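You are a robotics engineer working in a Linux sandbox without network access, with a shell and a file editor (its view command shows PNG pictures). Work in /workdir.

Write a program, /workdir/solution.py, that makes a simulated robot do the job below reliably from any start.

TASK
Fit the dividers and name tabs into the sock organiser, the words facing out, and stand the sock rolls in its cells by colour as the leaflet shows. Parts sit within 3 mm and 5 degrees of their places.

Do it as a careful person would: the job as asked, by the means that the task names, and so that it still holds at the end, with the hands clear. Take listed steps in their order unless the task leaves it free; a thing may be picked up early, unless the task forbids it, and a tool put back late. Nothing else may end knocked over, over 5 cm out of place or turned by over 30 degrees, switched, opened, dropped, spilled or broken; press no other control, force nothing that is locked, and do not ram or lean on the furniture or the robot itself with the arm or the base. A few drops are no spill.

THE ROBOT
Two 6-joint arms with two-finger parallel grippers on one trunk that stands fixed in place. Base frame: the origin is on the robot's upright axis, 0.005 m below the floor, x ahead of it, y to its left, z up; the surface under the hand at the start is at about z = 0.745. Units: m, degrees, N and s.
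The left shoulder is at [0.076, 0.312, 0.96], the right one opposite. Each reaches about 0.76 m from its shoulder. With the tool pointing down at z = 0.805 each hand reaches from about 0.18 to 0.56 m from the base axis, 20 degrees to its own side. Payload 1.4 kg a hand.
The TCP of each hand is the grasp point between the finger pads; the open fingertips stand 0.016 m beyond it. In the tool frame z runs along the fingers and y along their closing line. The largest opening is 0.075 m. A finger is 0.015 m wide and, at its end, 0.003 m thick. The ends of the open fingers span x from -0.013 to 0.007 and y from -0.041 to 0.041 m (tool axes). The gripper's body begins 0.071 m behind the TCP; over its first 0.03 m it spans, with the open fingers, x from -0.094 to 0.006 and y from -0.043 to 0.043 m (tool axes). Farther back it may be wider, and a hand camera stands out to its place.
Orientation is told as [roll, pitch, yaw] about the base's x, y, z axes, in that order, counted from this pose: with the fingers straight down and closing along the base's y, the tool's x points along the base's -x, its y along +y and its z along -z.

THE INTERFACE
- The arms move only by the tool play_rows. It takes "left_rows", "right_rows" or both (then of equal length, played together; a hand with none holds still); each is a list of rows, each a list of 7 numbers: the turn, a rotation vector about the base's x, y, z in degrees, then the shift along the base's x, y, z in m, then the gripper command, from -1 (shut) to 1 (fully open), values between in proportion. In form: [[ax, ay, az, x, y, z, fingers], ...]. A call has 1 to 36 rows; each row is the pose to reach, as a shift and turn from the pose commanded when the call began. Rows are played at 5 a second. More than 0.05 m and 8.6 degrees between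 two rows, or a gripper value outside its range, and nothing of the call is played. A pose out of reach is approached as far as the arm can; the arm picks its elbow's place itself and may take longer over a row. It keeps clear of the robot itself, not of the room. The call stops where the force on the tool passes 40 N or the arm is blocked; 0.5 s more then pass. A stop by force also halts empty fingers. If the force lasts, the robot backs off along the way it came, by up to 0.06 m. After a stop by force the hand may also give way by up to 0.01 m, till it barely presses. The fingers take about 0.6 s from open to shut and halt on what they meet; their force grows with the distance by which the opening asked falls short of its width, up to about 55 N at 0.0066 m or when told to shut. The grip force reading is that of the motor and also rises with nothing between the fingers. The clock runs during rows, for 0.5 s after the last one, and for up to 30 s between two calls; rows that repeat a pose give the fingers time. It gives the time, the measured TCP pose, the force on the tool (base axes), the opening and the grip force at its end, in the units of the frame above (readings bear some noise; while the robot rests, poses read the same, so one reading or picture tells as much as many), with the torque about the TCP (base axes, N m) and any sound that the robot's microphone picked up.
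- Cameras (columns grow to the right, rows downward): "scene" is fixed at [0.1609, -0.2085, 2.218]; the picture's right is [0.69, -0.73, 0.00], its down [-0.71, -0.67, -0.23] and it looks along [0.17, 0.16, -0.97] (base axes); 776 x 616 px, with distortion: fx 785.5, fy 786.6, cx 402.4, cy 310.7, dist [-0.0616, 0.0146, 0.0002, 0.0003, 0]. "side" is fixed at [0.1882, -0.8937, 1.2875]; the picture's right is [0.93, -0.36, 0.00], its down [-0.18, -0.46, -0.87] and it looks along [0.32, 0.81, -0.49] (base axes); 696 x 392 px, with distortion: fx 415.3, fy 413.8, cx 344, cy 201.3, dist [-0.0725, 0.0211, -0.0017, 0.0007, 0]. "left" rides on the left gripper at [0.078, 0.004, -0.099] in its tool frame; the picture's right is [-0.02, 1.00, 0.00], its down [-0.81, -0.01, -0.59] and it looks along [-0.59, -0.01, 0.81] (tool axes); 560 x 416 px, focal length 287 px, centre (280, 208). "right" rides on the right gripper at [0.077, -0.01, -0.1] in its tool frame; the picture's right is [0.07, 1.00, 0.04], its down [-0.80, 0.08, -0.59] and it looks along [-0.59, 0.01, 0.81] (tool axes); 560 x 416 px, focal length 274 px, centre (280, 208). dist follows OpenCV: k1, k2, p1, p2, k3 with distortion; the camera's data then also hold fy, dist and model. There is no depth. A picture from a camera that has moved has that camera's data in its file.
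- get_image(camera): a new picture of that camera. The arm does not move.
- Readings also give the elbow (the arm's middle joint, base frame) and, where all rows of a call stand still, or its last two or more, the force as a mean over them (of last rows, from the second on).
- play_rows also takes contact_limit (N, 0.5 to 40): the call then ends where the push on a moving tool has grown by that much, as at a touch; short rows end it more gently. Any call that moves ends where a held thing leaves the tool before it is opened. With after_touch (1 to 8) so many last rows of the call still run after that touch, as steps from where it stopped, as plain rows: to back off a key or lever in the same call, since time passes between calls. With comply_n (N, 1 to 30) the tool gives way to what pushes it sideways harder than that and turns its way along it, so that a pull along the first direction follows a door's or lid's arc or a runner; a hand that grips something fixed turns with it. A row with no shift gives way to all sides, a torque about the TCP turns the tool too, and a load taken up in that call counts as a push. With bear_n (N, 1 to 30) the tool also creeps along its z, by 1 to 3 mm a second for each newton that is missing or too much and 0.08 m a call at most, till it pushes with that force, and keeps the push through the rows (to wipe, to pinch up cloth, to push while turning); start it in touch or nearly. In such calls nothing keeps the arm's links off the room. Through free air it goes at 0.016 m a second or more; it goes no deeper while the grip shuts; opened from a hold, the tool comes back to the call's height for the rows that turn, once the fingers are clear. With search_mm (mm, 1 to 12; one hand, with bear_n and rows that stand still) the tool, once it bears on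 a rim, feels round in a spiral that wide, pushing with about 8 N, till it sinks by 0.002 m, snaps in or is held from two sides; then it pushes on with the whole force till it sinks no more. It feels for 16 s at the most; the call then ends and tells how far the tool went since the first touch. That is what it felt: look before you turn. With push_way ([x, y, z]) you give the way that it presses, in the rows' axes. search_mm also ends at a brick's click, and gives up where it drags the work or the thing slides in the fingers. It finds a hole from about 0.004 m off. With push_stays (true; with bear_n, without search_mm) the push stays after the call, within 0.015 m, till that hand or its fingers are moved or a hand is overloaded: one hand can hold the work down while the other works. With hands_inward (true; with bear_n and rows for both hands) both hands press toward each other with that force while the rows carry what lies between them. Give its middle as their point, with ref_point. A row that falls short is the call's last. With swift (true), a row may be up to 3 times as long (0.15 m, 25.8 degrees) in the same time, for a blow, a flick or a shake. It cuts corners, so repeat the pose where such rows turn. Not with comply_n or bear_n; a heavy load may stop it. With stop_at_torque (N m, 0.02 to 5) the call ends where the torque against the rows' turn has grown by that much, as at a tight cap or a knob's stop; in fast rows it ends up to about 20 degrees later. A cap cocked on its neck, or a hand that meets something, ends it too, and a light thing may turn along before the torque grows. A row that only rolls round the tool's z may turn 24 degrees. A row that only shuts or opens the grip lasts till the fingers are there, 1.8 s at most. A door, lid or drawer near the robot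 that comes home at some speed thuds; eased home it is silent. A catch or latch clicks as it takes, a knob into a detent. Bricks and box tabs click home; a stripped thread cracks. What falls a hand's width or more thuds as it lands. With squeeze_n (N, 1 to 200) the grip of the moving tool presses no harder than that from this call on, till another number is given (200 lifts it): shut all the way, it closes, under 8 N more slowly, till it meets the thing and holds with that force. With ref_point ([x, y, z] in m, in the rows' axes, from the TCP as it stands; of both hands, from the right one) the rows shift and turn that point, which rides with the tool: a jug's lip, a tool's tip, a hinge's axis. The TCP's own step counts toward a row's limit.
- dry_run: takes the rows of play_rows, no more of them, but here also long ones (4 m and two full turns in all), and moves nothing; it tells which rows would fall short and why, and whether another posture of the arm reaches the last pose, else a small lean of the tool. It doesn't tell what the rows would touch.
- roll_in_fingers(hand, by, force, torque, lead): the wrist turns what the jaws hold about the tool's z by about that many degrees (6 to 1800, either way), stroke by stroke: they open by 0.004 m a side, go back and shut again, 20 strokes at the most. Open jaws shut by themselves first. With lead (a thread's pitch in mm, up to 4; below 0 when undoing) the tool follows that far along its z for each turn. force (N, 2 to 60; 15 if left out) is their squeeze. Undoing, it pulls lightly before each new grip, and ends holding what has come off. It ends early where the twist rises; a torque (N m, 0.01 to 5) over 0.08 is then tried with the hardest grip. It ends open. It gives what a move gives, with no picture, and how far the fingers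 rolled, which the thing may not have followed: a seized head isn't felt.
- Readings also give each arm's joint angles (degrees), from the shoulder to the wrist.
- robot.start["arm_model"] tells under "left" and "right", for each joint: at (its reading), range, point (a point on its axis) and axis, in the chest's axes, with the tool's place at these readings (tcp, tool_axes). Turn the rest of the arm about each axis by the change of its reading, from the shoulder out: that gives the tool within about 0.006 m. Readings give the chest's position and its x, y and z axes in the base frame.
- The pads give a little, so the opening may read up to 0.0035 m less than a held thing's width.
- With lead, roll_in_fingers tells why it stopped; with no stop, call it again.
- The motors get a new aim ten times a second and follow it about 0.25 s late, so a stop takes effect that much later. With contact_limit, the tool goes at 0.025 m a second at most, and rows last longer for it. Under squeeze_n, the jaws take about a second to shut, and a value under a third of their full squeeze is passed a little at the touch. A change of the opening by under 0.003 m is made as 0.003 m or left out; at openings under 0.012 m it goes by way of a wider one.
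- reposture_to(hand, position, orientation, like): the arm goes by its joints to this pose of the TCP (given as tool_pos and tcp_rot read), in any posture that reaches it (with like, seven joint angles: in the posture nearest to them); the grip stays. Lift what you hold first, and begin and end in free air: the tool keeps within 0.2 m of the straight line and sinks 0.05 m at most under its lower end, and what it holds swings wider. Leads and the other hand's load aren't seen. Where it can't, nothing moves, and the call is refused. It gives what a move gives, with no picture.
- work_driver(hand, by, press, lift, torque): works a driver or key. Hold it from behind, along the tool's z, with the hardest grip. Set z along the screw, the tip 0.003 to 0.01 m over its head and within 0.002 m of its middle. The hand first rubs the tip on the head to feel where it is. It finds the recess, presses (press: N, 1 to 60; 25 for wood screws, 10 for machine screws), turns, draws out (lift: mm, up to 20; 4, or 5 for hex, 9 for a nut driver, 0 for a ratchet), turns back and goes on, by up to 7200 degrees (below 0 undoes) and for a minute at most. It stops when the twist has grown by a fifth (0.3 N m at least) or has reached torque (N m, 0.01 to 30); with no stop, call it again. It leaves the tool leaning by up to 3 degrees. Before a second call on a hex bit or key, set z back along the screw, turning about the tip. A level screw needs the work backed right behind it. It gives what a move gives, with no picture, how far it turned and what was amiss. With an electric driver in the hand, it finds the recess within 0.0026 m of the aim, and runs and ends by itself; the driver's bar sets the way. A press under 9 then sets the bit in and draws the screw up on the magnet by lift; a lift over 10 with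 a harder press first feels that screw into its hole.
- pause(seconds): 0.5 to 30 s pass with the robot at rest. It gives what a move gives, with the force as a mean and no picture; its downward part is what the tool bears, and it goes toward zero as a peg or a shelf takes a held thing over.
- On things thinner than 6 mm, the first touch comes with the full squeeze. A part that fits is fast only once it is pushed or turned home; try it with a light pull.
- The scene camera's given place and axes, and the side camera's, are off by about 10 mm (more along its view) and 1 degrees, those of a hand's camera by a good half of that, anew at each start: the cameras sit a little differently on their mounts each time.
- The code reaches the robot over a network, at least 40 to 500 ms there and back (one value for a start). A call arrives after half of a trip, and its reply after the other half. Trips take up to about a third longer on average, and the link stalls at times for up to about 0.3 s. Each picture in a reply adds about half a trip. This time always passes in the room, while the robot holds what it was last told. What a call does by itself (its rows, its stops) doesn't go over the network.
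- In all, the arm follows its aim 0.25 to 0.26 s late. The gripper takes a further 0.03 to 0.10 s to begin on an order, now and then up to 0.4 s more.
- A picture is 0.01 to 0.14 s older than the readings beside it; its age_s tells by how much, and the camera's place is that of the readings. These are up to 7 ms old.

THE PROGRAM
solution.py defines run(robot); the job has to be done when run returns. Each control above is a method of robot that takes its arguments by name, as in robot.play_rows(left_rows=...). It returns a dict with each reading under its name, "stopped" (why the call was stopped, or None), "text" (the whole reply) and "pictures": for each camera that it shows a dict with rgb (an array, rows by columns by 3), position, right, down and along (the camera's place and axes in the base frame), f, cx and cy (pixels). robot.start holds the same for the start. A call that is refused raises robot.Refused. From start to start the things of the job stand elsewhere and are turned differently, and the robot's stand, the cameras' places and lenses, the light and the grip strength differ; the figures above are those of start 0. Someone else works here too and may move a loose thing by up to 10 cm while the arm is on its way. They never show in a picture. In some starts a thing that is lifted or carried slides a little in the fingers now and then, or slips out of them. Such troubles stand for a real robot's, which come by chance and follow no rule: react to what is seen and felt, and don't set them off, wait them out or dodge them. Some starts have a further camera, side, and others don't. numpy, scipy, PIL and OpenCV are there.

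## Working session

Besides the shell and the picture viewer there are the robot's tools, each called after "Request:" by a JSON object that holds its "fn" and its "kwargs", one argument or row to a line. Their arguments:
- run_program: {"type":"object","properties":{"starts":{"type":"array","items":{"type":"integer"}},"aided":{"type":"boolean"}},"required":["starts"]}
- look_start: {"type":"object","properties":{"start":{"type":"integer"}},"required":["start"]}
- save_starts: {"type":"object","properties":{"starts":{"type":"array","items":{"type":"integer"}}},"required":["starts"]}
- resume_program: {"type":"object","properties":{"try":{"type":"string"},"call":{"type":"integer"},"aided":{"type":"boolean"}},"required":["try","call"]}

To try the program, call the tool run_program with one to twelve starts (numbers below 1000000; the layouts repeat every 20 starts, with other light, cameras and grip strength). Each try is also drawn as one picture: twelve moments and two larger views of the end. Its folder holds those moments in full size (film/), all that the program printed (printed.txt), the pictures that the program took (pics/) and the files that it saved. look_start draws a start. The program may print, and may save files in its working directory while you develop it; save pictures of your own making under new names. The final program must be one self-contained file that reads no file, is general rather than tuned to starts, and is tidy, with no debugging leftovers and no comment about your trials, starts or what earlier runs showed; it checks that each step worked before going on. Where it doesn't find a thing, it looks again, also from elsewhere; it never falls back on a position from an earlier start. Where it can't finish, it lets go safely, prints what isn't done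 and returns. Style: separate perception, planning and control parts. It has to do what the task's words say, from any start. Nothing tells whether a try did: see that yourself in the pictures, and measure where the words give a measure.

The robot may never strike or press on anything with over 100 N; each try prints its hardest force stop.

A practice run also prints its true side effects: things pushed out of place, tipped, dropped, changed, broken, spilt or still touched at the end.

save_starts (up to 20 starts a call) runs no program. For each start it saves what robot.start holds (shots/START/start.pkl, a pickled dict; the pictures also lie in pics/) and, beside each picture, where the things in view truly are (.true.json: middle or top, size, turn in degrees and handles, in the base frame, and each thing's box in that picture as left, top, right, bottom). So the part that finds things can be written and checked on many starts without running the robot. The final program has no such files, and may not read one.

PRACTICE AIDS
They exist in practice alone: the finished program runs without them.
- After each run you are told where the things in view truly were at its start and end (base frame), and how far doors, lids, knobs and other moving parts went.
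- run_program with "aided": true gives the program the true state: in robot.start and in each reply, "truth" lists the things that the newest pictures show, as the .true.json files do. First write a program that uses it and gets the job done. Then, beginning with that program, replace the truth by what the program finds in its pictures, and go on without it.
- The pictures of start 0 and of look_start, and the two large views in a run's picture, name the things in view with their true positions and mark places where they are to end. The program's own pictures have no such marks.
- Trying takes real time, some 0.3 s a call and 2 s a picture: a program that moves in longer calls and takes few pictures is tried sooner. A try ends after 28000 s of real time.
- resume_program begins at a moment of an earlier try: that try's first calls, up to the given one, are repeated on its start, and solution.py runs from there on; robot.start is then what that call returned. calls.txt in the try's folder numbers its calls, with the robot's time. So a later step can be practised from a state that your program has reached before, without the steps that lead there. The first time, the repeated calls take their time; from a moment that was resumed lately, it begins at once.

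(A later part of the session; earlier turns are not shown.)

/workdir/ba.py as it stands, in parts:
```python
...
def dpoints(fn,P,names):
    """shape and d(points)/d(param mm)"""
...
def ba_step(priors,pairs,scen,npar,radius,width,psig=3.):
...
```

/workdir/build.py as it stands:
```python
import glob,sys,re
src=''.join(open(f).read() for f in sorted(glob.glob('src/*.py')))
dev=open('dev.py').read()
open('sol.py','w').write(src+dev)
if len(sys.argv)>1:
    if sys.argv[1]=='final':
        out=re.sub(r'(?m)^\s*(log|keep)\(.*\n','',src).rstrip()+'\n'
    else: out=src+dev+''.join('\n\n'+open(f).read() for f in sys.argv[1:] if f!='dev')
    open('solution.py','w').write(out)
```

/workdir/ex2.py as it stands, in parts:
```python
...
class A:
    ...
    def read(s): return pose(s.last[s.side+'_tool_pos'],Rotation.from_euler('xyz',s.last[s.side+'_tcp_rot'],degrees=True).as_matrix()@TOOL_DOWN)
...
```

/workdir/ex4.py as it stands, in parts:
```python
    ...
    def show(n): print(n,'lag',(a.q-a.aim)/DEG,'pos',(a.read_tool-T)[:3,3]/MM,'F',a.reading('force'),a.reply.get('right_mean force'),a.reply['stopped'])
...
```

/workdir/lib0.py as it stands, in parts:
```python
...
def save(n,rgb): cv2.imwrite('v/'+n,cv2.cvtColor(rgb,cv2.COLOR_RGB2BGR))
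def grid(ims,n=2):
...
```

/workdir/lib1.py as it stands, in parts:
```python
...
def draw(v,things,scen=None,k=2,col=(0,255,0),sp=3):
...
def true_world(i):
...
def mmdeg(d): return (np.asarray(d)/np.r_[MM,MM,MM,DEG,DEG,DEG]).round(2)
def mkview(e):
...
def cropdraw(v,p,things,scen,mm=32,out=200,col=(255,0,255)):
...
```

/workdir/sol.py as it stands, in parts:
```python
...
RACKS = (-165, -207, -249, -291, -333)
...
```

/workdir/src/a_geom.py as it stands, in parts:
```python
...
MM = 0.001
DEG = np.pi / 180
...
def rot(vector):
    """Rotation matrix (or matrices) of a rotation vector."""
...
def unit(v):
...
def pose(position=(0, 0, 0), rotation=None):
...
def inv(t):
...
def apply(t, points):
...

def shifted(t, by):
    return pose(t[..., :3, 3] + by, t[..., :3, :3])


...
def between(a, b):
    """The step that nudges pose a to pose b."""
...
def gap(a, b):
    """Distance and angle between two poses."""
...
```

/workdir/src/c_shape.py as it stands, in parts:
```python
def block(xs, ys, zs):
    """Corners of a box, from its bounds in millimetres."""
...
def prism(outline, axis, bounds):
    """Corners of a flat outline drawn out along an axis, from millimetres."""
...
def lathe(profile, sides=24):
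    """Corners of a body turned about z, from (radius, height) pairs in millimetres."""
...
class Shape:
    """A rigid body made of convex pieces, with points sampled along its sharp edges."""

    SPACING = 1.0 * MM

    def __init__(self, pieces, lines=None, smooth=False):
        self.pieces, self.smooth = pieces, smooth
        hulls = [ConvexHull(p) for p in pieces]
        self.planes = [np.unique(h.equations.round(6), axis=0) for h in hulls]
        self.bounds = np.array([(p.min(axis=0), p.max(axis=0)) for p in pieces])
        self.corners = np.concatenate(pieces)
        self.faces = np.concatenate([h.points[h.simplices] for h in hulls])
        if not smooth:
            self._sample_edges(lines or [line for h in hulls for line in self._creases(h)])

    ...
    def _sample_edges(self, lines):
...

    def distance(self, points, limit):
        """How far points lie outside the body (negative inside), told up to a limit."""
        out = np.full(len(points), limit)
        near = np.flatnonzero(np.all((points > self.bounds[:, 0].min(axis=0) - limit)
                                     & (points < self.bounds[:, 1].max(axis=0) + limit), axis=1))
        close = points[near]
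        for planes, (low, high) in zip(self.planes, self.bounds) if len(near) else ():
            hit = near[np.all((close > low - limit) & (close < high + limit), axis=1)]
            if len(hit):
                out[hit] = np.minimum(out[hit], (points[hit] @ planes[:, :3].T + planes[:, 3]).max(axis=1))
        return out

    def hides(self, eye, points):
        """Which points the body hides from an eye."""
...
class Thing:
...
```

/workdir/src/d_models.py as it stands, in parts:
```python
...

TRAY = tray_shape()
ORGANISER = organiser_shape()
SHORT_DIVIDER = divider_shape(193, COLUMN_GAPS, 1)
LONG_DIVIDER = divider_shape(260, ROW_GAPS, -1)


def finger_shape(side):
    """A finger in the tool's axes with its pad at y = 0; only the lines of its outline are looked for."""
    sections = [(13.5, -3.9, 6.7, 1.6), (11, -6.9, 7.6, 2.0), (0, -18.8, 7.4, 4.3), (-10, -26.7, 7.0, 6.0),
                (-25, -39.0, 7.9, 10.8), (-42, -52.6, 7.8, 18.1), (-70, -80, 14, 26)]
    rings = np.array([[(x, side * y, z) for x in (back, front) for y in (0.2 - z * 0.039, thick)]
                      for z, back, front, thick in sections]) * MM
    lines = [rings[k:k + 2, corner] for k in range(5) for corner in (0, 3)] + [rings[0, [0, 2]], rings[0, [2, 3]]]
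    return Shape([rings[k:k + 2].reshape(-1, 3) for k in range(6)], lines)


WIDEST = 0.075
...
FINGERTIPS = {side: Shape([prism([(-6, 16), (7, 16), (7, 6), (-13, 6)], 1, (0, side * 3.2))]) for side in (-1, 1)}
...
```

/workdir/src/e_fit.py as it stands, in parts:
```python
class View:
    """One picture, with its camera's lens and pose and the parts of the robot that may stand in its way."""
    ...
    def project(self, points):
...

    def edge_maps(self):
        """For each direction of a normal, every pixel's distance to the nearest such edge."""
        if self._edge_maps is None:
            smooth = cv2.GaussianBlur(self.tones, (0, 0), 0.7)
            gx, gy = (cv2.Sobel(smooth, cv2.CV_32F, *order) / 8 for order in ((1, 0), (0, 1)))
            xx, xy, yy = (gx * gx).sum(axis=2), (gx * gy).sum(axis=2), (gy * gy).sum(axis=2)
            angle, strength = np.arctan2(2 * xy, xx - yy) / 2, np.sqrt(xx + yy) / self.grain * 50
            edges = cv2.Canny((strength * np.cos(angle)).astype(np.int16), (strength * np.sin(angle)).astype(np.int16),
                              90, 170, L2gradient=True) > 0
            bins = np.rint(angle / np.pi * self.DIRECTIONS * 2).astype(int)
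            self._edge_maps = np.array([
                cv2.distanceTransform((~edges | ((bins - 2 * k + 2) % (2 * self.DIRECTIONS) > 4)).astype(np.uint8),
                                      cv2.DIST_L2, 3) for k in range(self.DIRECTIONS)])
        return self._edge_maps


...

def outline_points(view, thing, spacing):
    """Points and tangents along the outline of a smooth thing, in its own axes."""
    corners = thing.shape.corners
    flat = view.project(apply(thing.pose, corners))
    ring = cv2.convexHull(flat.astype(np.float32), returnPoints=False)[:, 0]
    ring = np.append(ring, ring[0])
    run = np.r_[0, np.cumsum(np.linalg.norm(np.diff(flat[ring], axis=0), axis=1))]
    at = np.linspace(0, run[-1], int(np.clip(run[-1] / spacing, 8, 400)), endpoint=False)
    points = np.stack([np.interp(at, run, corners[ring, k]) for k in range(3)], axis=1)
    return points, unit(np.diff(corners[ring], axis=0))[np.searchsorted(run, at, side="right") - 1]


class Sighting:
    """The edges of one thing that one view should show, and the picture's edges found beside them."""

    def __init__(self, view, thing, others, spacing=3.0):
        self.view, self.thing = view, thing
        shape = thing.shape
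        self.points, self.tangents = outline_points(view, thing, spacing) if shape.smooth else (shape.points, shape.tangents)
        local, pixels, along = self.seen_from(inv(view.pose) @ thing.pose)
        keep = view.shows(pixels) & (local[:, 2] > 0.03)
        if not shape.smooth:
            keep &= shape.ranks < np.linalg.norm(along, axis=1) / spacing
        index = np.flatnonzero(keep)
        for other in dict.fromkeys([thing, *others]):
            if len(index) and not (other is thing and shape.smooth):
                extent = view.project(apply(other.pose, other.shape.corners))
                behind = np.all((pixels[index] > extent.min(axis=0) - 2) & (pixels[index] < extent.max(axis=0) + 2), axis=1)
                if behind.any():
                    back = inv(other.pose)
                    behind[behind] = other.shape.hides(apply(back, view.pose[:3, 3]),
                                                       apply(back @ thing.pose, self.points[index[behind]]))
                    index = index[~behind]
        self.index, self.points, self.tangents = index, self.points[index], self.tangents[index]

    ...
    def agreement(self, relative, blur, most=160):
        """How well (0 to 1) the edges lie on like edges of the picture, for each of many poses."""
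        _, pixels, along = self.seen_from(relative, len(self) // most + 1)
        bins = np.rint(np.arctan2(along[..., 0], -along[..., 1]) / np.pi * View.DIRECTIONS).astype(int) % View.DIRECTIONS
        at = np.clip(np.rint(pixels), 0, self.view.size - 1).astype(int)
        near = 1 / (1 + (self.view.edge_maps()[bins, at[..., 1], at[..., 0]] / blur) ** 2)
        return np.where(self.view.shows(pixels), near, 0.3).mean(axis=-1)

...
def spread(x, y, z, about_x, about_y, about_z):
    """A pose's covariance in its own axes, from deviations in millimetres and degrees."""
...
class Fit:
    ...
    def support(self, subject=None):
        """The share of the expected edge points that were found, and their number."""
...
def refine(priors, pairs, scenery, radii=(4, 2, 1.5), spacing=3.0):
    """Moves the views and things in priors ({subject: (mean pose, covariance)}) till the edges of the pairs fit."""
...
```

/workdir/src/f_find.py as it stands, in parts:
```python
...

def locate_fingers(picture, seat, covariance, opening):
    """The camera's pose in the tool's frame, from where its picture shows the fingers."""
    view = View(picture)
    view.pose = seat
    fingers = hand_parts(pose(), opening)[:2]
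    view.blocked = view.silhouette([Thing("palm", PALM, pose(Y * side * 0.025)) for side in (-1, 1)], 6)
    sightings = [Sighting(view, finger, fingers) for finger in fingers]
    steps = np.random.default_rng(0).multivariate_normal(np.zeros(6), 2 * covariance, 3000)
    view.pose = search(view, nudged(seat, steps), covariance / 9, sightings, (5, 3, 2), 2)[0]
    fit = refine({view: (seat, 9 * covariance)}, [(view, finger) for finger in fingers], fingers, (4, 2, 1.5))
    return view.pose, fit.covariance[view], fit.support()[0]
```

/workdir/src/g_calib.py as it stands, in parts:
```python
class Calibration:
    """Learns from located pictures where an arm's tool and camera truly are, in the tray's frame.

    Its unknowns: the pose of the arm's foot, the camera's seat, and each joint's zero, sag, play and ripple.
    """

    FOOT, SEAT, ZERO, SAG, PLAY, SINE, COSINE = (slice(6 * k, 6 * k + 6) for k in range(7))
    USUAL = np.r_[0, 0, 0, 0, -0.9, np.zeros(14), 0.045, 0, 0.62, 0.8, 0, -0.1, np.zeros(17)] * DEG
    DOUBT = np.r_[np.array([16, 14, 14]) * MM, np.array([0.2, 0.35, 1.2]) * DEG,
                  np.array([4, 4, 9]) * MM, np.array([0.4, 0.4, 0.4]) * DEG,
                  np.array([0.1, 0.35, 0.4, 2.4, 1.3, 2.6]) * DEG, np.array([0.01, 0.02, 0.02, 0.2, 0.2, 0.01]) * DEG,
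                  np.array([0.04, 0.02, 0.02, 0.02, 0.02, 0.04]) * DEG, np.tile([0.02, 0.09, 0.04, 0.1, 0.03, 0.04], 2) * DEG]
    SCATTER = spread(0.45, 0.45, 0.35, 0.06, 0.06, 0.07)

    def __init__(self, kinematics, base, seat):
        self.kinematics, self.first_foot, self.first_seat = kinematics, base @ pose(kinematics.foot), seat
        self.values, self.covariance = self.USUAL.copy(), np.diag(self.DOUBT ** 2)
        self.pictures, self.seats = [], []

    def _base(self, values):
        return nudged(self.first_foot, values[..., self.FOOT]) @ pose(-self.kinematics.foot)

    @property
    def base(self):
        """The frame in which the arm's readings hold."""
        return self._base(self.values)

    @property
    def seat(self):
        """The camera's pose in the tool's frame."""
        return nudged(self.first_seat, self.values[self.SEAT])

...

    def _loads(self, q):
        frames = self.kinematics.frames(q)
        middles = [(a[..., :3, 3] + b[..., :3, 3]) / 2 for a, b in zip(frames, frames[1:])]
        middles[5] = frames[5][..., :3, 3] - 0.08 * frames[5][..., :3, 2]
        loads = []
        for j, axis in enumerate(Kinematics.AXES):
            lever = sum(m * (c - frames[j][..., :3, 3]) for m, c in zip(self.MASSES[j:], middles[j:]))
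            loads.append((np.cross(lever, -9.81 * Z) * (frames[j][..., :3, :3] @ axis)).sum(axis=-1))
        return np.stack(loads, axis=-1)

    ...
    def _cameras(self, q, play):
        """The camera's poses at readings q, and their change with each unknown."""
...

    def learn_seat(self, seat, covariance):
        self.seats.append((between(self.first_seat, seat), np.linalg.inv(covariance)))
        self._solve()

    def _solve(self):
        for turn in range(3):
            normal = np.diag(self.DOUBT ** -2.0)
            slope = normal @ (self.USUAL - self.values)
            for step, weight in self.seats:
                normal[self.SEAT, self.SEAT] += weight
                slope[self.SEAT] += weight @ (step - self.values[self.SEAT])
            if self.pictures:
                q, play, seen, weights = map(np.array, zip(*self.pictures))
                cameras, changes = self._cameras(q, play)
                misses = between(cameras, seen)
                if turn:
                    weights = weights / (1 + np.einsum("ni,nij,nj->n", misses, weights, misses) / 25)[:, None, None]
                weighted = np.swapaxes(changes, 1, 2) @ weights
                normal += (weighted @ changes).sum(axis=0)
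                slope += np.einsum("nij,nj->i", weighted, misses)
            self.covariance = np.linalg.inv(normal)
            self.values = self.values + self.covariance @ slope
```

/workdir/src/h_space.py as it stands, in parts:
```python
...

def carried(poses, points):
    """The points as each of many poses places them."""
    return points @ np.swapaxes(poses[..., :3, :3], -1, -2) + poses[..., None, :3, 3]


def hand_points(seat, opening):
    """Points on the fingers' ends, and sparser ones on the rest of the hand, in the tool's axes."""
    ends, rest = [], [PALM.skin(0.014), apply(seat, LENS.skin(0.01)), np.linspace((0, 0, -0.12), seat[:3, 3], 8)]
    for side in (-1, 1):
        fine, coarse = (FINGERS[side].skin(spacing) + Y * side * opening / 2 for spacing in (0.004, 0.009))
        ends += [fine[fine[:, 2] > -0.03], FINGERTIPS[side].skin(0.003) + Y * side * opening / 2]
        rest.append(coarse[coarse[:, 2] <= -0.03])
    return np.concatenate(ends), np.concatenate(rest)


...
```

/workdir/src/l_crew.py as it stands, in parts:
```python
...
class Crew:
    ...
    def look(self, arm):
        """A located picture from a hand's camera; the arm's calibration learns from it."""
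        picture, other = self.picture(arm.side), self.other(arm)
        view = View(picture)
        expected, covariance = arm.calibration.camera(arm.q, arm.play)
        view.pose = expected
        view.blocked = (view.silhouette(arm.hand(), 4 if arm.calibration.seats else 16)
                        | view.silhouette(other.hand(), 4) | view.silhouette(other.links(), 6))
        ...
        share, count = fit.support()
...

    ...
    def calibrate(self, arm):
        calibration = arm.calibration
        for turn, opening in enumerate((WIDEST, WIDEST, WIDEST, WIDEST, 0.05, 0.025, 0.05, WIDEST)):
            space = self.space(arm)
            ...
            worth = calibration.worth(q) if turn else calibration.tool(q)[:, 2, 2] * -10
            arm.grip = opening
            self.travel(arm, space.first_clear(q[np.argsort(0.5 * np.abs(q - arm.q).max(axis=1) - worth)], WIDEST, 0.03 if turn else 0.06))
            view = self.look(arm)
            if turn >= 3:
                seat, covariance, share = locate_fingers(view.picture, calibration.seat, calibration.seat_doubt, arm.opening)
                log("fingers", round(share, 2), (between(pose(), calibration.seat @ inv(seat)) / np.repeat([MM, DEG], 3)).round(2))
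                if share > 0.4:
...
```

View /workdir/v/a.png

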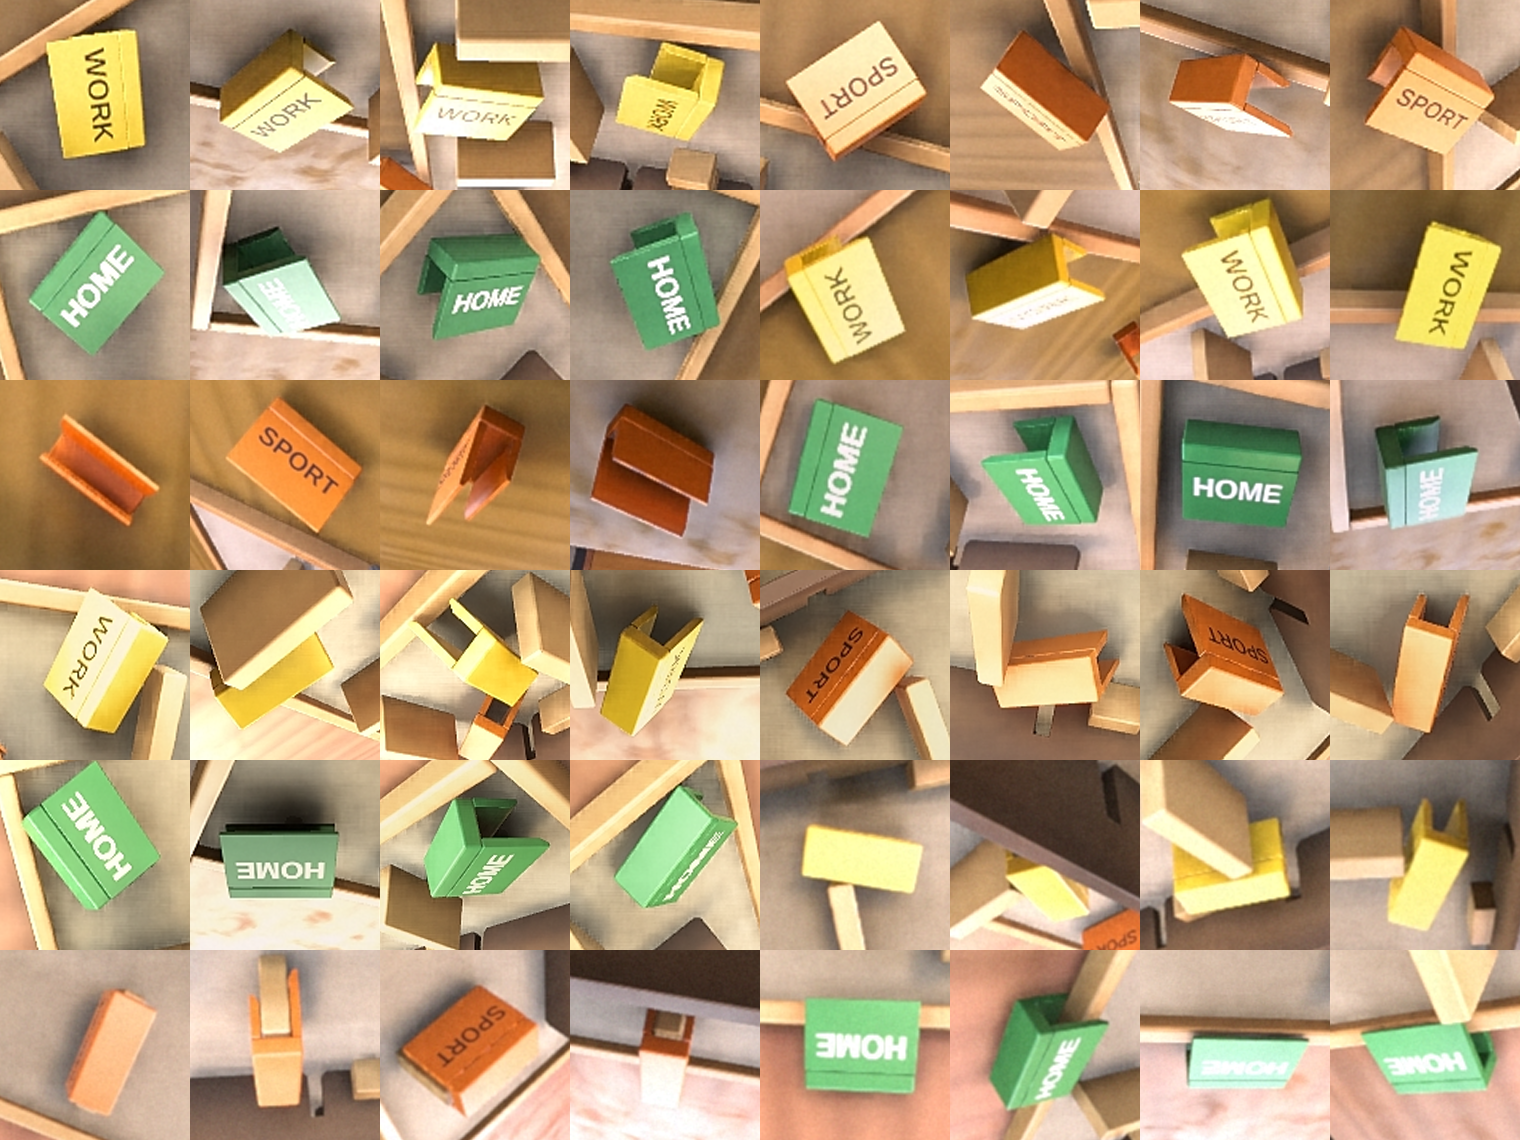

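```bash
cd /workdir && sed -i 's/^    USUAL = np.r_\[0, 0, 0, 0, -0.9/    MASSES = (0.0, 1.5, 1.0, 0.5, 0.4, 0.7)\n&/' src/g_calib.py && python3 build.py && python3 t16.py
```

```text
2 left [30.9  4.1  3.5  1.9  1.   1.1  1.2  1.4  0.5  0.4  1.3  2.3] 
    [58, 56, 57, 57, 67, 49, 55, 62, 53, 66, 62, 71] 
    fingers [[-0.1, 0.6, 1.9], [0.1, 0.7, 1.5], [1.2, 0.7, 0.6], [0.3, 0.7, 1.5], [-0.2, 0.2, 2.2]]
2 right [21.3 18.1  3.4  0.8  0.5  1.1  1.1  0.3  0.6  0.5  0.5  1.   1.2  1.1  1.1  1.   1.2  0.8  0.8  1.   0.4  0.5  0.7  1.3] 
    [67, 53, 68, 63, 64, 60, 66, 56, 68, 54, 53, 50, 63, 63, 72, 50, 72, 58, 56, 69, 62, 59, 66, 49] 
    fingers [[-0.1, 0.2, 1.2], [0.4, -0.0, 0.8], [1.4, -0.1, -0.9], [0.6, 0.1, 0.7], [0.0, 0.0, 1.1]]
10 left [ 9.3 13.3  4.4  1.7  0.5  1.1  1.3  1.3  1.6  1.5  1.1  1.2] 
    [65, 64, 68, 71, 70, 69, 62, 64, 67, 67, 62, 62] 
    fingers [[0.7, 0.3, 1.1], [0.5, 0.2, 1.3], [1.3, 0.2, 0.2], [0.6, 0.2, 1.3], [0.6, 0.2, 1.0]]
10 right [17.5  4.7  6.   2.   2.3  0.6  1.   0.8  1.1  1.2  1.2  0.5  0.5  1.1  0.9  0.7  0.9  0.8  0.5  0.8  0.9  0.7  1.1  0.4] 
    [65, 50, 70, 51, 57, 54, 56, 55, 75, 64, 53, 48, 61, 44, 54, 85, 61, 46, 56, 57, 73, 50, 72, 62] 
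    fingers [[0.1, 0.1, 0.9], [0.1, -0.0, 0.9], [1.1, 0.0, -0.7], [-0.0, 0.1, 0.9], [-0.1, 0.1, 0.5]]
13 left [16.9  7.6  3.2  1.3  0.9  0.4  0.9  0.4  0.7  0.6  1.6  0.8] 
    [66, 62, 63, 73, 56, 57, 65, 65, 53, 88, 70, 73] 
    fingers [[0.0, 0.3, 1.1], [0.6, 0.3, 0.5], [1.1, 0.4, -0.0], [0.5, 0.3, 0.6], [0.1, 0.2, 1.1]]
13 right [18.   4.6  4.6  1.9  1.6  0.5  1.4  0.9  0.8  1.3  1.8  0.8  1.6  1.2  0.4  1.   1.3  1.5  0.9  0.2  0.8  0.4  1.   1.1] 
    [68, 57, 70, 60, 70, 65, 69, 66, 49, 48, 53, 65, 68, 61, 63, 61, 68, 40, 51, 56, 66, 61, 67, 56] 
    fingers [[0.0, -0.2, 0.9], [0.4, -0.2, 0.4], [0.8, -0.2, 0.0], [0.2, -0.0, 0.4], [0.3, -0.1, 0.8]]
15 left [ 6.1 18.3  6.1  1.7  1.   0.4  0.9  1.2  0.8  0.1  1.2  1. ] 
    [62, 59, 56, 70, 58, 62, 49, 59, 62, 63, 53, 58] 
    fingers [[-0.3, 0.3, 0.9], [0.2, 0.3, 0.8], [1.2, 0.3, -0.1], [0.2, 0.3, 0.4], [-0.2, 0.1, 0.8]]
15 right [14.3  8.2  9.4  3.   1.1  1.3  2.1  1.   1.2  0.9  1.   0.9  0.5  1.2  0.7  1.1  1.1  1.5  1.   0.8  1.1  0.7  0.7  1.2] 
    [59, 44, 60, 27, 59, 52, 46, 56, 58, 47, 38, 55, 45, 32, 52, 53, 55, 41, 46, 59, 64, 43, 62, 50] 
    fingers [[0.4, 0.1, 0.3], [0.2, -0.5, -0.0], [1.7, -0.6, -1.6], [0.1, -0.4, 0.6], [-0.3, -0.4, 0.9]]
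17 left [19.9 10.5  4.   1.7  1.3  0.6  0.8  1.1  1.1  0.7  0.9  0.2] 
    [68, 68, 66, 67, 68, 65, 65, 64, 58, 60, 63, 73] 
    fingers [[0.2, 0.0, 0.6], [0.4, -0.1, 0.5], [1.2, 0.1, -1.2], [0.5, 0.1, 0.5], [-0.0, 0.2, 0.8]]
17 right [26.3  8.6  4.   2.5  1.1  1.4  1.8  1.8  1.1  1.2  2.3  1.5  0.6  0.8  2.9  1.   1.4  1.3  0.9  1.4  1.3  0.9  1.8  1.1] 
    [67, 54, 69, 56, 65, 63, 60, 58, 59, 28, 39, 34, 59, 22, 45, 44, 42, 26, 60, 43, 68, 54, 64, 68] 
    fingers [[0.2, 0.1, 1.0], [0.2, -0.2, 0.7], [1.5, -0.1, -1.1], [0.2, 0.0, 1.1], [0.2, 0.1, 1.0]]
18 left [15.2  5.6  2.7  2.3  1.9  1.6  1.8  0.5  1.   1.2  1.   0.9] 
    [63, 63, 55, 37, 56, 62, 64, 58, 59, 60, 66, 73] 
    fingers [[-0.2, 0.3, 1.4], [-0.1, 0.3, 1.3], [0.5, 0.3, 0.1], [0.2, 0.3, 0.8], [-0.3, -0.0, 1.1]]
18 right [19.4 13.   7.1  2.4  2.1  3.2  1.5  0.7  1.9  0.9  2.2  1.1  1.6  0.7  1.4  1.   0.9  0.8  0.4  0.6  1.1  1.1  1.3  0.7] 
    [60, 50, 60, 29, 47, 40, 49, 49, 18, 55, 46, 47, 66, 52, 35, 45, 59, 49, 49, 46, 54, 51, 63, 40] 
    fingers [[0.1, 0.1, 0.6], [0.3, -0.2, -0.0], [1.0, -0.4, -1.7], [-0.0, -0.1, 0.1], [-0.3, -0.2, 0.5]]
```

View /workdir/v/a.png

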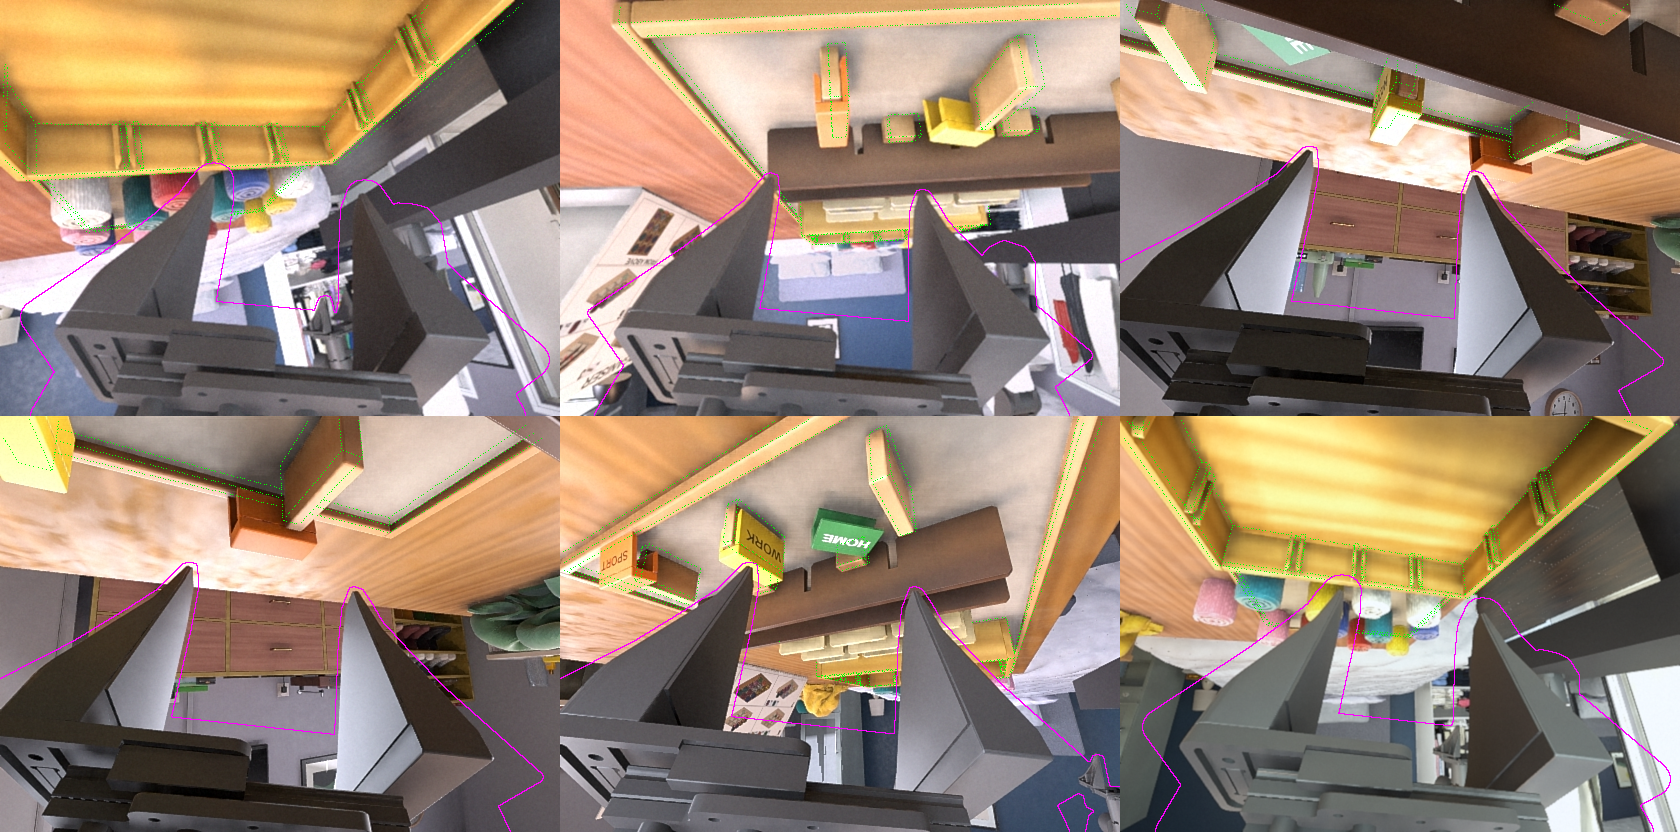

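```bash
cd /workdir && python3 - <<'E'
s=open('src/f_find.py').read()
s=s[:s.index("def locate_fingers")]
open('src/f_find.py','w').write(s)
s=open('src/g_calib.py').read()
a=s.index("    def learn_seat");b=s.index("    def _solve")
s=s[:a]+s[b:]
a=s.index("            for step, weight in self.seats");b=s.index("            self.covariance = np.linalg.inv(normal)")
s=s[:a]+'''            cameras, changes = self._cameras(q, play)
            misses = between(cameras, seen)
            trust = 1 / (1 + min(turn, 1) * np.einsum("ni,nij,nj->n", misses, weights, misses) / 25)
            weighted = np.swapaxes(changes, 1, 2) @ weights * trust[:, None, None]
            normal += (weighted @ changes).sum(axis=0)
            slope += np.einsum("nij,nj->i", weighted, misses)
'''+s[b:]
s=s.replace("        for turn in range(3):","        q, play, seen, weights = map(np.array, zip(*self.pictures))\n        for turn in range(3):").replace("self.pictures, self.seats = [], []","self.pictures = []")
a=s.index("    @property\n    def seat_doubt");b=s.index("    def _loads");s=s[:a]+s[b:]
open('src/g_calib.py','w').write(s)
s=open('src/l_crew.py').read()
s=s[:s.index("            view = self.look(arm)\n            if turn >= 3")]+"            self.look(arm)\n\n\n"
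s=s.replace("4 if arm.calibration.seats else 16","4 if len(arm.calibration.pictures) > 4 else 16").replace("for turn, opening in enumerate((WIDEST, WIDEST, WIDEST, WIDEST, 0.05, 0.025, 0.05, WIDEST)):","for turn in range(8):").replace("            arm.grip = opening\n","")
open('src/l_crew.py','w').write(s)
s=open('src/d_models.py').read()
s=s.replace('''    sections = [(13.5, -3.9, 6.7, 1.6), (11, -6.9, 7.6, 2.0), (0, -18.8, 7.4, 4.3), (-10, -26.7, 7.0, 6.0),
                (-25, -39.0, 7.9, 10.8), (-42, -52.6, 7.8, 18.1), (-70, -80, 14, 26)]
    rings = np.array([[(x, side * y, z) for x in (back, front) for y in (0.2 - z * 0.039, thick)]
                      for z, back, front, thick in sections]) * MM
    lines = [rings[k:k + 2, corner] for k in range(5) for corner in (0, 3)] + [rings[0, [0, 2]], rings[0, [2, 3]]]
    return Shape([rings[k:k + 2].reshape(-1, 3) for k in range(6)], lines)
''','''    sections = [(16, -4, 6.5, 2.8), (1, -18.5, 7.5, 4.3), (-9, -26.5, 7.5, 6), (-24, -39, 8, 11), (-41, -52.5, 8, 18),
                (-69, -80, 14, 26)]
    rings = np.array([[(x, side * y, z) for x in (back, front) for y in (0, thick)] for z, back, front, thick in sections])
    return Shape([np.concatenate(pair) * MM for pair in zip(rings, rings[1:])], smooth=True)
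''').replace("with its pad at y = 0; only the lines of its outline are looked for.","with its pad at y = 0.")
s='\n'.join(l for l in s.split('\n') if not l.startswith('FINGERTIPS'))
s=s.replace('''

TRAY = tray''','''

def tab_shape():
    """A clip along x whose longer leg, with the word, is on the side of -y."""
    def leg(side, end):
        outline = [(4.4, 8), (7.4, 8), (7.4, end), (6.4, end), (4.4, end + 4)]
        return prism([(side * y, z) for y, z in outline], 0, (-18, 18))

    return Shape([block((-18, 18), (-7.4, 7.4), (8, 14)), leg(-1, -14), leg(1, -7)])


TRAY = tray''').replace("ROW_GAPS, -1)\n","ROW_GAPS, -1)\nTAB = tab_shape()\nROLL = Shape([lathe([(23, -31), (25.5, -27), (25.5, 27), (22.5, 31)], 32)], smooth=True)\n")
open('src/d_models.py','w').write(s)
s=open('src/h_space.py').read()
s=s.replace("        ends += [fine[fine[:, 2] > -0.03], FINGERTIPS[side].skin(0.003) + Y * side * opening / 2]","        ends.append(fine[fine[:, 2] > -0.03])")
a=s.index("def carried");b=s.index("def hand_points");car=s[a:b];s=s[:a]+s[b:]
open('src/h_space.py','w').write(s)
s=open('src/a_geom.py').read()
s=s.replace("def shifted",car+"def shifted")
s+='''def directions(count):
    """Unit vectors spread evenly over the sphere."""
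    z, around = 1 - (2 * np.arange(count) + 1) / count, np.arange(count) * np.pi * (3 - np.sqrt(5))
    return np.c_[np.sqrt(1 - z * z) * np.cos(around), np.sqrt(1 - z * z) * np.sin(around), z]


def turn_onto(a, b):
    """The least rotation that brings direction a to direction b."""
    axis = np.cross(a, b) + 1e-9 * X
    return rot(unit(axis) * np.arctan2(np.linalg.norm(axis, axis=-1), np.sum(a * b, axis=-1))[..., None])


def spun(turns, step, span=360):
    """The rotations, each turned about the vertical in steps of so many degrees."""
    return (rot(np.arange(0, span, step)[:, None, None] * DEG * Z) @ turns).reshape(-1, 3, 3)


def lattice(xs, ys, zs):
    return np.stack(np.meshgrid(xs, ys, zs, indexing="ij"), axis=-1).reshape(-1, 3)


'''
open('src/a_geom.py','w').write(s)
s=open('src/c_shape.py').read()
s=s.replace("def __init__(self, pieces, lines=None, smooth=False)","def __init__(self, pieces, smooth=False)").replace("self._sample_edges(lines or [","self._sample_edges([")
s=s.replace('''    def distance(self''','''    def outline(self, flat, count):
        """Points and tangents along the outline of a smooth body whose corners show at these flat places."""
        ring = cv2.convexHull(flat.astype(np.float32), returnPoints=False)[:, 0]
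        ring = np.append(ring, ring[0])
        run = np.r_[0, np.cumsum(np.linalg.norm(np.diff(flat[ring], axis=0), axis=1))]
        at = np.linspace(0, run[-1], count, endpoint=False)
        points = np.stack([np.interp(at, run, self.corners[ring, k]) for k in range(3)], axis=1)
        return points, unit(np.diff(self.corners[ring], axis=0))[np.searchsorted(run, at, side="right") - 1]

    @functools.cache
    def aspect(self, index, count=48):
        """A few edge points, their tangents and as many surface points, as seen from one of the usual directions."""
        toward = self.OUTLOOKS[index]
        skin = self.skin(0.003)
        skin = skin[~self.hides(toward, skin)]
        skin = skin[np.random.default_rng(0).permutation(len(skin))[np.arange(count) % len(skin)]] * 0.85
        if self.smooth:
            return np.array([*self.outline((self.corners @ turn_onto(Z, toward))[:, :2] / MM, count), skin])
        seen = np.flatnonzero(~self.hides(toward, self.points))
        run = np.cumsum(np.linalg.norm(np.cross(self.tangents[seen], toward), axis=1))
        pick = seen[np.searchsorted(run, (np.arange(count) + 0.5) / count * run[-1])]
        return np.array([self.points[pick], self.tangents[pick], skin])

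    def distance(self''').replace("    SPACING = 1.0 * MM\n","    SPACING = 1.0 * MM\n    OUTLOOKS = directions(500)\n")
open('src/c_shape.py','w').write(s)
s=open('src/e_fit.py').read()
a=s.index("def outline_points");b=s.index("class Sighting");s=s[:a]+s[b:]
s=s.replace('''        self.points, self.tangents = outline_points(view, thing, spacing) if shape.smooth else (shape.points, shape.tangents)
''','''        if shape.smooth:
            flat = view.project(apply(thing.pose, shape.corners))
            self.points, self.tangents = shape.outline(flat, int(np.clip(np.ptp(flat, axis=0).sum() * 1.6 / spacing, 8, 400)))
        else:
            self.points, self.tangents = shape.points, shape.tangents
''')
s+='''def sweep(shape, turns, places, views, blur, tints=None):
    """How well a shape fits the views, for each of many rotations (rows) at each of many nearby places (columns).

    Blur is the miss that is borne, in metres; tints tell for each view how like the thing each pixel is coloured.
    """
    centre, scores = places.mean(axis=0), np.zeros((len(turns), len(places)), np.float32)
    for k, view in enumerate(views):
        toward = view.pose[:3, 3] - centre
        miss = max(blur * view.focal[0] / np.linalg.norm(toward), 1.2)
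        step = max(int(miss * 0.7), 1)
        maps = 1 / (1 + (view.edge_maps()[:, ::step, ::step] / miss) ** 2)
        maps = np.concatenate([maps, (tints[k][None, ::step, ::step] if tints else 0 * maps[:1])])
        maps = np.pad(np.where(view.blocked[::step, ::step], 0.4, maps), ((0, 0), (60, 60), (60, 60)), constant_values=0.4)
        values, (_, rows, columns) = (maps * 255).astype(np.uint8).ravel(), maps.shape

        def address(pixels):
            return (np.rint(pixels / step) @ (1, columns)).astype(np.int32)

        shifts, which = np.unique(address(view.project(places) - view.project(centre)), return_inverse=True)
        batch = max(1, 40000 // len(shifts))
        for first in range(0, len(turns), batch):
            some = turns[first:first + batch]
            aspects = np.array([shape.aspect(int(index)) for index in (toward @ some @ Shape.OUTLOOKS.T).argmax(axis=1)])
            points, tangents, skin = np.moveaxis(aspects @ np.swapaxes(some, 1, 2)[:, None], 1, 0)
            pixels = view.project(centre + points)
            bins = View.bins(view.project(centre + points + tangents * MM) - pixels)
            if tints:
                pixels = np.concatenate([pixels, view.project(centre + skin[:, ::3])], axis=1)
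                bins = np.concatenate([bins, np.full_like(bins[:, ::3], View.DIRECTIONS)], axis=1)
            at = (address(pixels + 60 * step) + bins * rows * columns).astype(np.int32)
            found = values.take(at[..., None] + shifts, mode="clip").sum(axis=1, dtype=np.uint16)
            scores[first:first + batch] += found[:, which] / np.float32(255 * at.shape[1] * len(views))
    return scores


'''
s=s.replace("        bins = np.rint(np.arctan2(along[..., 0], -along[..., 1]) / np.pi * View.DIRECTIONS).astype(int) % View.DIRECTIONS\n","").replace("edge_maps()[bins, at","edge_maps()[View.bins(along), at")
s=s.replace('''    def edge_maps(self):''','''    @classmethod
    def bins(cls, along):
        return np.rint(np.arctan2(along[..., 0], -along[..., 1]) / np.pi * cls.DIRECTIONS).astype(int) % cls.DIRECTIONS

    def edge_maps(self):''')
open('src/e_fit.py','w').write(s)
E
python3 build.py; cat > t19.py <<'E'
from lib1 import *
TURNS=spun(turn_onto(directions(200),Z),12)
ims=[];out={}
for i in (2,10,13,15,17,18):
    L=pickle.load(open(f'v/tabs{i}.pkl','rb'));W,th=true_world(i)
    for col in('yellow','orange','green'):
        E=[e for e in L if e['name']==col+' name tab'];V=[mkview(e) for e in E];p=E[0]['target']-Z*.01;t0=time.time()
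        P=p+[.002,-.001,.001]+lattice(*[np.arange(-9,10,2.)*MM]*3);S=sweep(TAB,TURNS,P,V,.002);t1=time.time()
        best=np.argsort(-S.max(1))[:25];tab=Thing('tab',TAB,None);R=[]
        for b in best:
            tab.pose=pose(P[S[b].argmax()],TURNS[b]);f=refine({tab:(tab.pose,spread(4,4,4,15,15,15))},[(v,tab) for v in V],th,(6,3,1.5));sh,n=f.support()
            R.append((n-.35*n/sh,sh,tab.pose,len(R)))
        R.sort(key=lambda r:-r[0]);tab.pose=R[0][2];riv=[r for r in R if gap(r[2],tab.pose)[1]>.5]
        print(i,col,round(R[0][0]),round(R[0][1],2),R[0][3],'rival',round(riv[0][0]) if riv else None,((tab.pose[:3,3]-p)/MM).round(1),'tilt',round(np.arccos(tab.pose[2,2])/DEG),round(t1-t0,1),round(time.time()-t1,1))
        ims+=[cropdraw(v,p,[tab],th,28,260) for v in V[1:2]];out[i,col]=tab.pose
save('a.png',grid(ims,6));pickle.dump(out,open('v/tabposes.pkl','wb'))
E
python3 t19.py
```

```text
2 yellow 162 0.68 21 rival 72 [-0.1 -0.6  0.2] tilt 94 1.1 0.7
2 orange 179 0.71 0 rival 105 [-0.1 -0.5  0.4] tilt 75 1.0 0.6
2 green 108 0.59 13 rival 78 [-0.2 -0.2 -0.6] tilt 91 0.9 0.6
10 yellow 143 0.62 8 rival 79 [-0.9  0.8  0.7] tilt 89 1.1 0.7
10 orange 87 0.48 0 rival 14 [-1.1 -0.4  1.6] tilt 179 1.0 0.6
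10 green 142 0.63 8 rival 111 [-0.7  0.7  0.8] tilt 90 1.0 0.7
13 yellow 124 0.62 3 rival 87 [-2.2 -1.1 -0.1] tilt 36 1.0 0.7
13 orange 163 0.69 6 rival 123 [-1.6 -0.3  0. ] tilt 30 1.1 0.8
13 green 111 0.55 13 rival 87 [-2.2  0.8  0.6] tilt 73 1.1 0.7
15 yellow 94 0.61 5 rival 82 [ 2.1 -0.1  0.4] tilt 3 0.9 0.7
15 orange 39 0.45 0 rival 31 [4.2 0.7 0. ] tilt 1 1.0 0.6
15 green 98 0.56 0 rival 82 [ 2.4 -0.   0.9] tilt 90 1.0 0.6
17 yellow 81 0.53 0 rival 27 [-1.7 -0.6  1.8] tilt 1 1.0 0.7
17 orange 59 0.46 1 rival 37 [-1.3 -0.7  2.1] tilt 8 1.0 0.7
17 green 56 0.45 16 rival 47 [-1.9 -1.6  5. ] tilt 53 0.9 0.7
18 yellow 29 0.41 7 rival -2 [-0.8  0.7 -0.5] tilt 89 0.9 0.6
18 orange 90 0.54 1 rival 59 [-0.6  0.6  0.1] tilt 11 0.9 0.6
18 green 116 0.61 1 rival 73 [-1.  -0.2 -0.1] tilt 90 0.9 0.6
```

View /workdir/v/a.png

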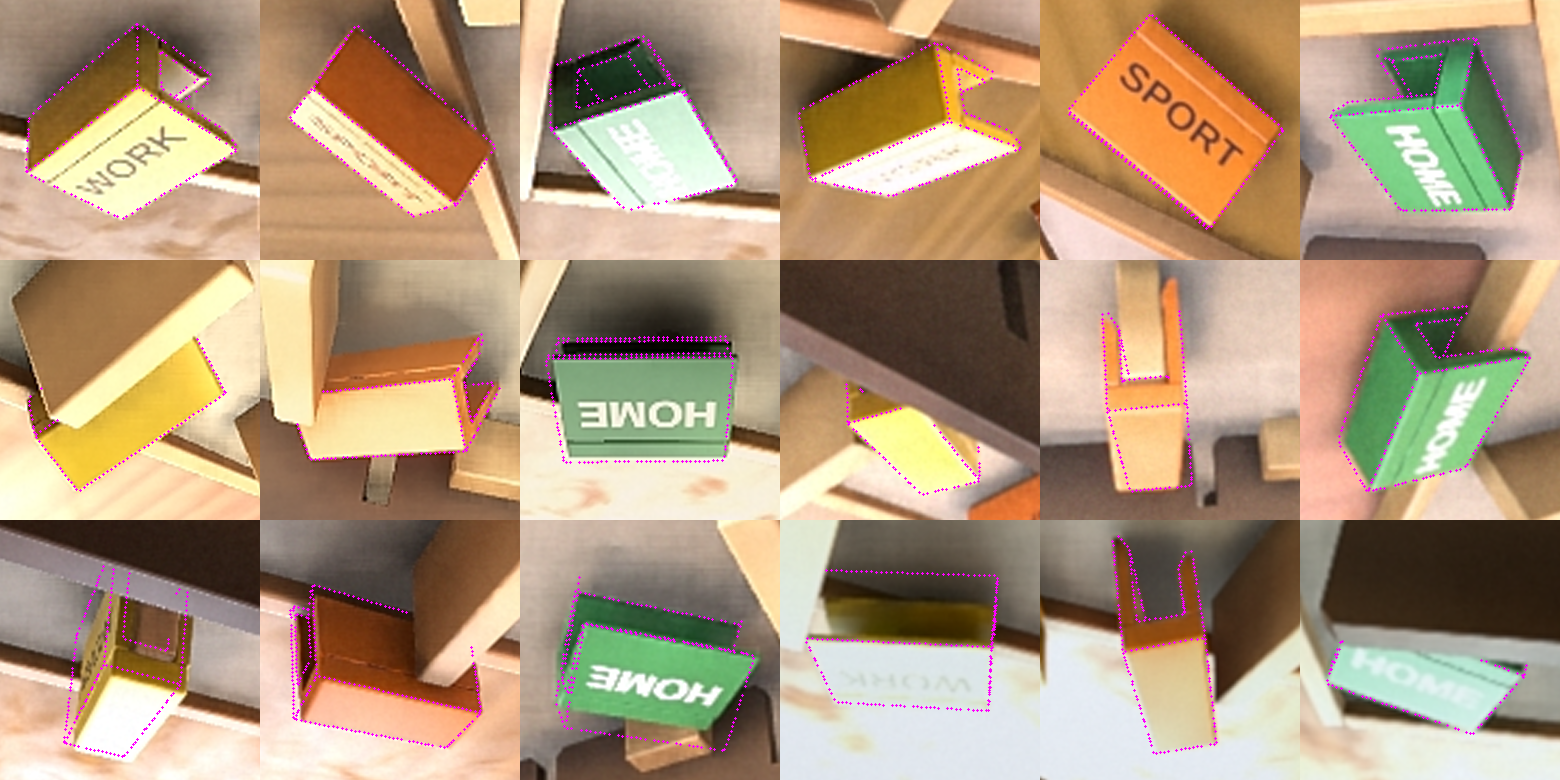

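```bash
cd /workdir && cat > t20.py <<'E'
from ba import *
TP=pickle.load(open('v/tabposes.pkl','rb'))
P=dict(w=18,t=7.4,g=4.4,bar=8,zb=-7,tip=6.4,ch=4,px=3.9,py0=-410,py1=-370,ph=26,pp=85,ri=158.6,ro=165,ei=423.6,eo=430,rh=5,rb=-6,bw=10,bi=3.7,bo=11.7,bh=16,zf=-14)
def tab(P):
    def leg(s,e): return prism([(s*y,z) for y,z in [(P['g'],P['bar']),(P['t'],P['bar']),(P['t'],e),(P['tip'],e),(P['g'],e+P['ch'])]],0,(-P['w'],P['w']))
    return [block((-P['w'],P['w']),(-P['t'],P['t']),(P['bar'],14)),leg(-1,P['zf']),leg(1,P['zb'])]
def tray(P):
    pieces=[block((-P['ri'],P['ri']),(-P['ei'],P['ei']),(P['rb'],0))]
    for s in(-1,1):
        pieces+=[block((s*P['ri'],s*P['ro']),(-P['eo'],P['eo']),(P['rb'],P['rh'])),block((-P['ri'],P['ri']),(s*P['ei'],s*P['eo']),(P['rb'],P['rh']))]
        pieces+=[block((x-P['bw'],x+P['bw']),(y+s*P['bi'],y+s*P['bo']),(0,P['bh'])) for y in RACKS for x in(-40,40)]
    return pieces+[block((x*P['pp']-P['px'],x*P['pp']+P['px']),(P['py0'],P['py1']),(0,P['ph'])) for x in(-1,0,1)]
priors={};pairs=[];scen={};tabs=[];trays=[];show=[]
for i in (2,10,13,15,17,18):
    L=pickle.load(open(f'v/tabs{i}.pkl','rb'));W,th=true_world(i);trays.append(th[0])
    T={c:Thing('tab',TAB,TP[i,c]) for c in('yellow','orange','green')}
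    if i==15: T['orange'].pose=T['orange'].pose@pose(rotation=rot(Z*np.pi))
    for t in list(T.values())+th[2:]: priors[t]=(t.pose,spread(3,3,3,3,3,3))
    tabs+=T.values()
    for e in L[1:]:
        if e['side']!='right' or e['name']=='look': continue
        v=mkview(e);priors[v]=(v.pose,spread(1,1,1,.25,.25,.25));scen[v]=th+list(T.values());pairs+=[(v,t) for t in th]
        pairs+=[(v,t) for c,t in T.items() if (i,c) not in((17,'green'),(18,'yellow')) and 'tab' in e['name']]
        if i==17 and 'tab' in e['name']: show.append(v)
names=list(P)
for rad,w in[(8,4),(6,3),(5,2.5),(4,2),(3,1.5),(3,1),(2,1),(2,.8),(2,.8)]:
    a,b=dpoints(tab,P,names),dpoints(tray,P,names)
    for t in tabs: t.shape=a
    for t in trays: t.shape=b
    d,sg,sup,rms=ba_step(priors,pairs,scen,len(names),rad,w,.5)
    for n,x in zip(names,d): P[n]+=x
print(sup,rms);print({n:round(float(P[n]),2) for n in names})
for v in show: print(mmdeg(between(priors[v][0],v.pose)))
save('a.png',grid([draw(show[k],scen[show[k]],k=1.4)[:380] for k in(1,5,9,3)],2))
E
python3 t20.py
```

```text
0.624084027354966 0.31081621636670775
{'w': 17.94, 't': 7.24, 'g': 4.66, 'bar': 8.54, 'zb': -5.94, 'tip': 6.97, 'ch': 2.86, 'px': 3.88, 'py0': -409.65, 'py1': -370.32, 'ph': 25.68, 'pp': 85.06, 'ri': 158.31, 'ro': 164.97, 'ei': 423.45, 'eo': 430.15, 'rh': 4.46, 'rb': -4.66, 'bw': 9.8, 'bi': 3.65, 'bo': 11.77, 'bh': 15.73, 'zf': -13.86}
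[ 0.49 -0.07  0.04  0.02 -0.16  0.01]
[-0.47  0.59  0.86  0.38  0.08  0.06]
[-0.03  0.16 -1.82  0.54 -0.15  0.3 ]
[-0.67 -0.28  1.02  0.36  0.1   0.52]
[-0.03  0.13  0.55  0.08  0.05  0.03]
[-0.09 -1.07 -1.35 -0.44 -0.36  0.  ]
[-2.16 -2.12 -0.   -0.41  0.28  0.45]
[-0.49 -0.52 -0.47  0.04  0.01  0.07]
[-0.96 -0.61  1.1   0.02 -0.22  0.09]
[ 0.91 -0.48  0.15  0.28 -0.07  0.76]
[-0.03 -0.47  0.34 -0.05 -0.01 -0.01]
[-1.28 -0.17 -0.44  0.67  0.05  0.72]
```

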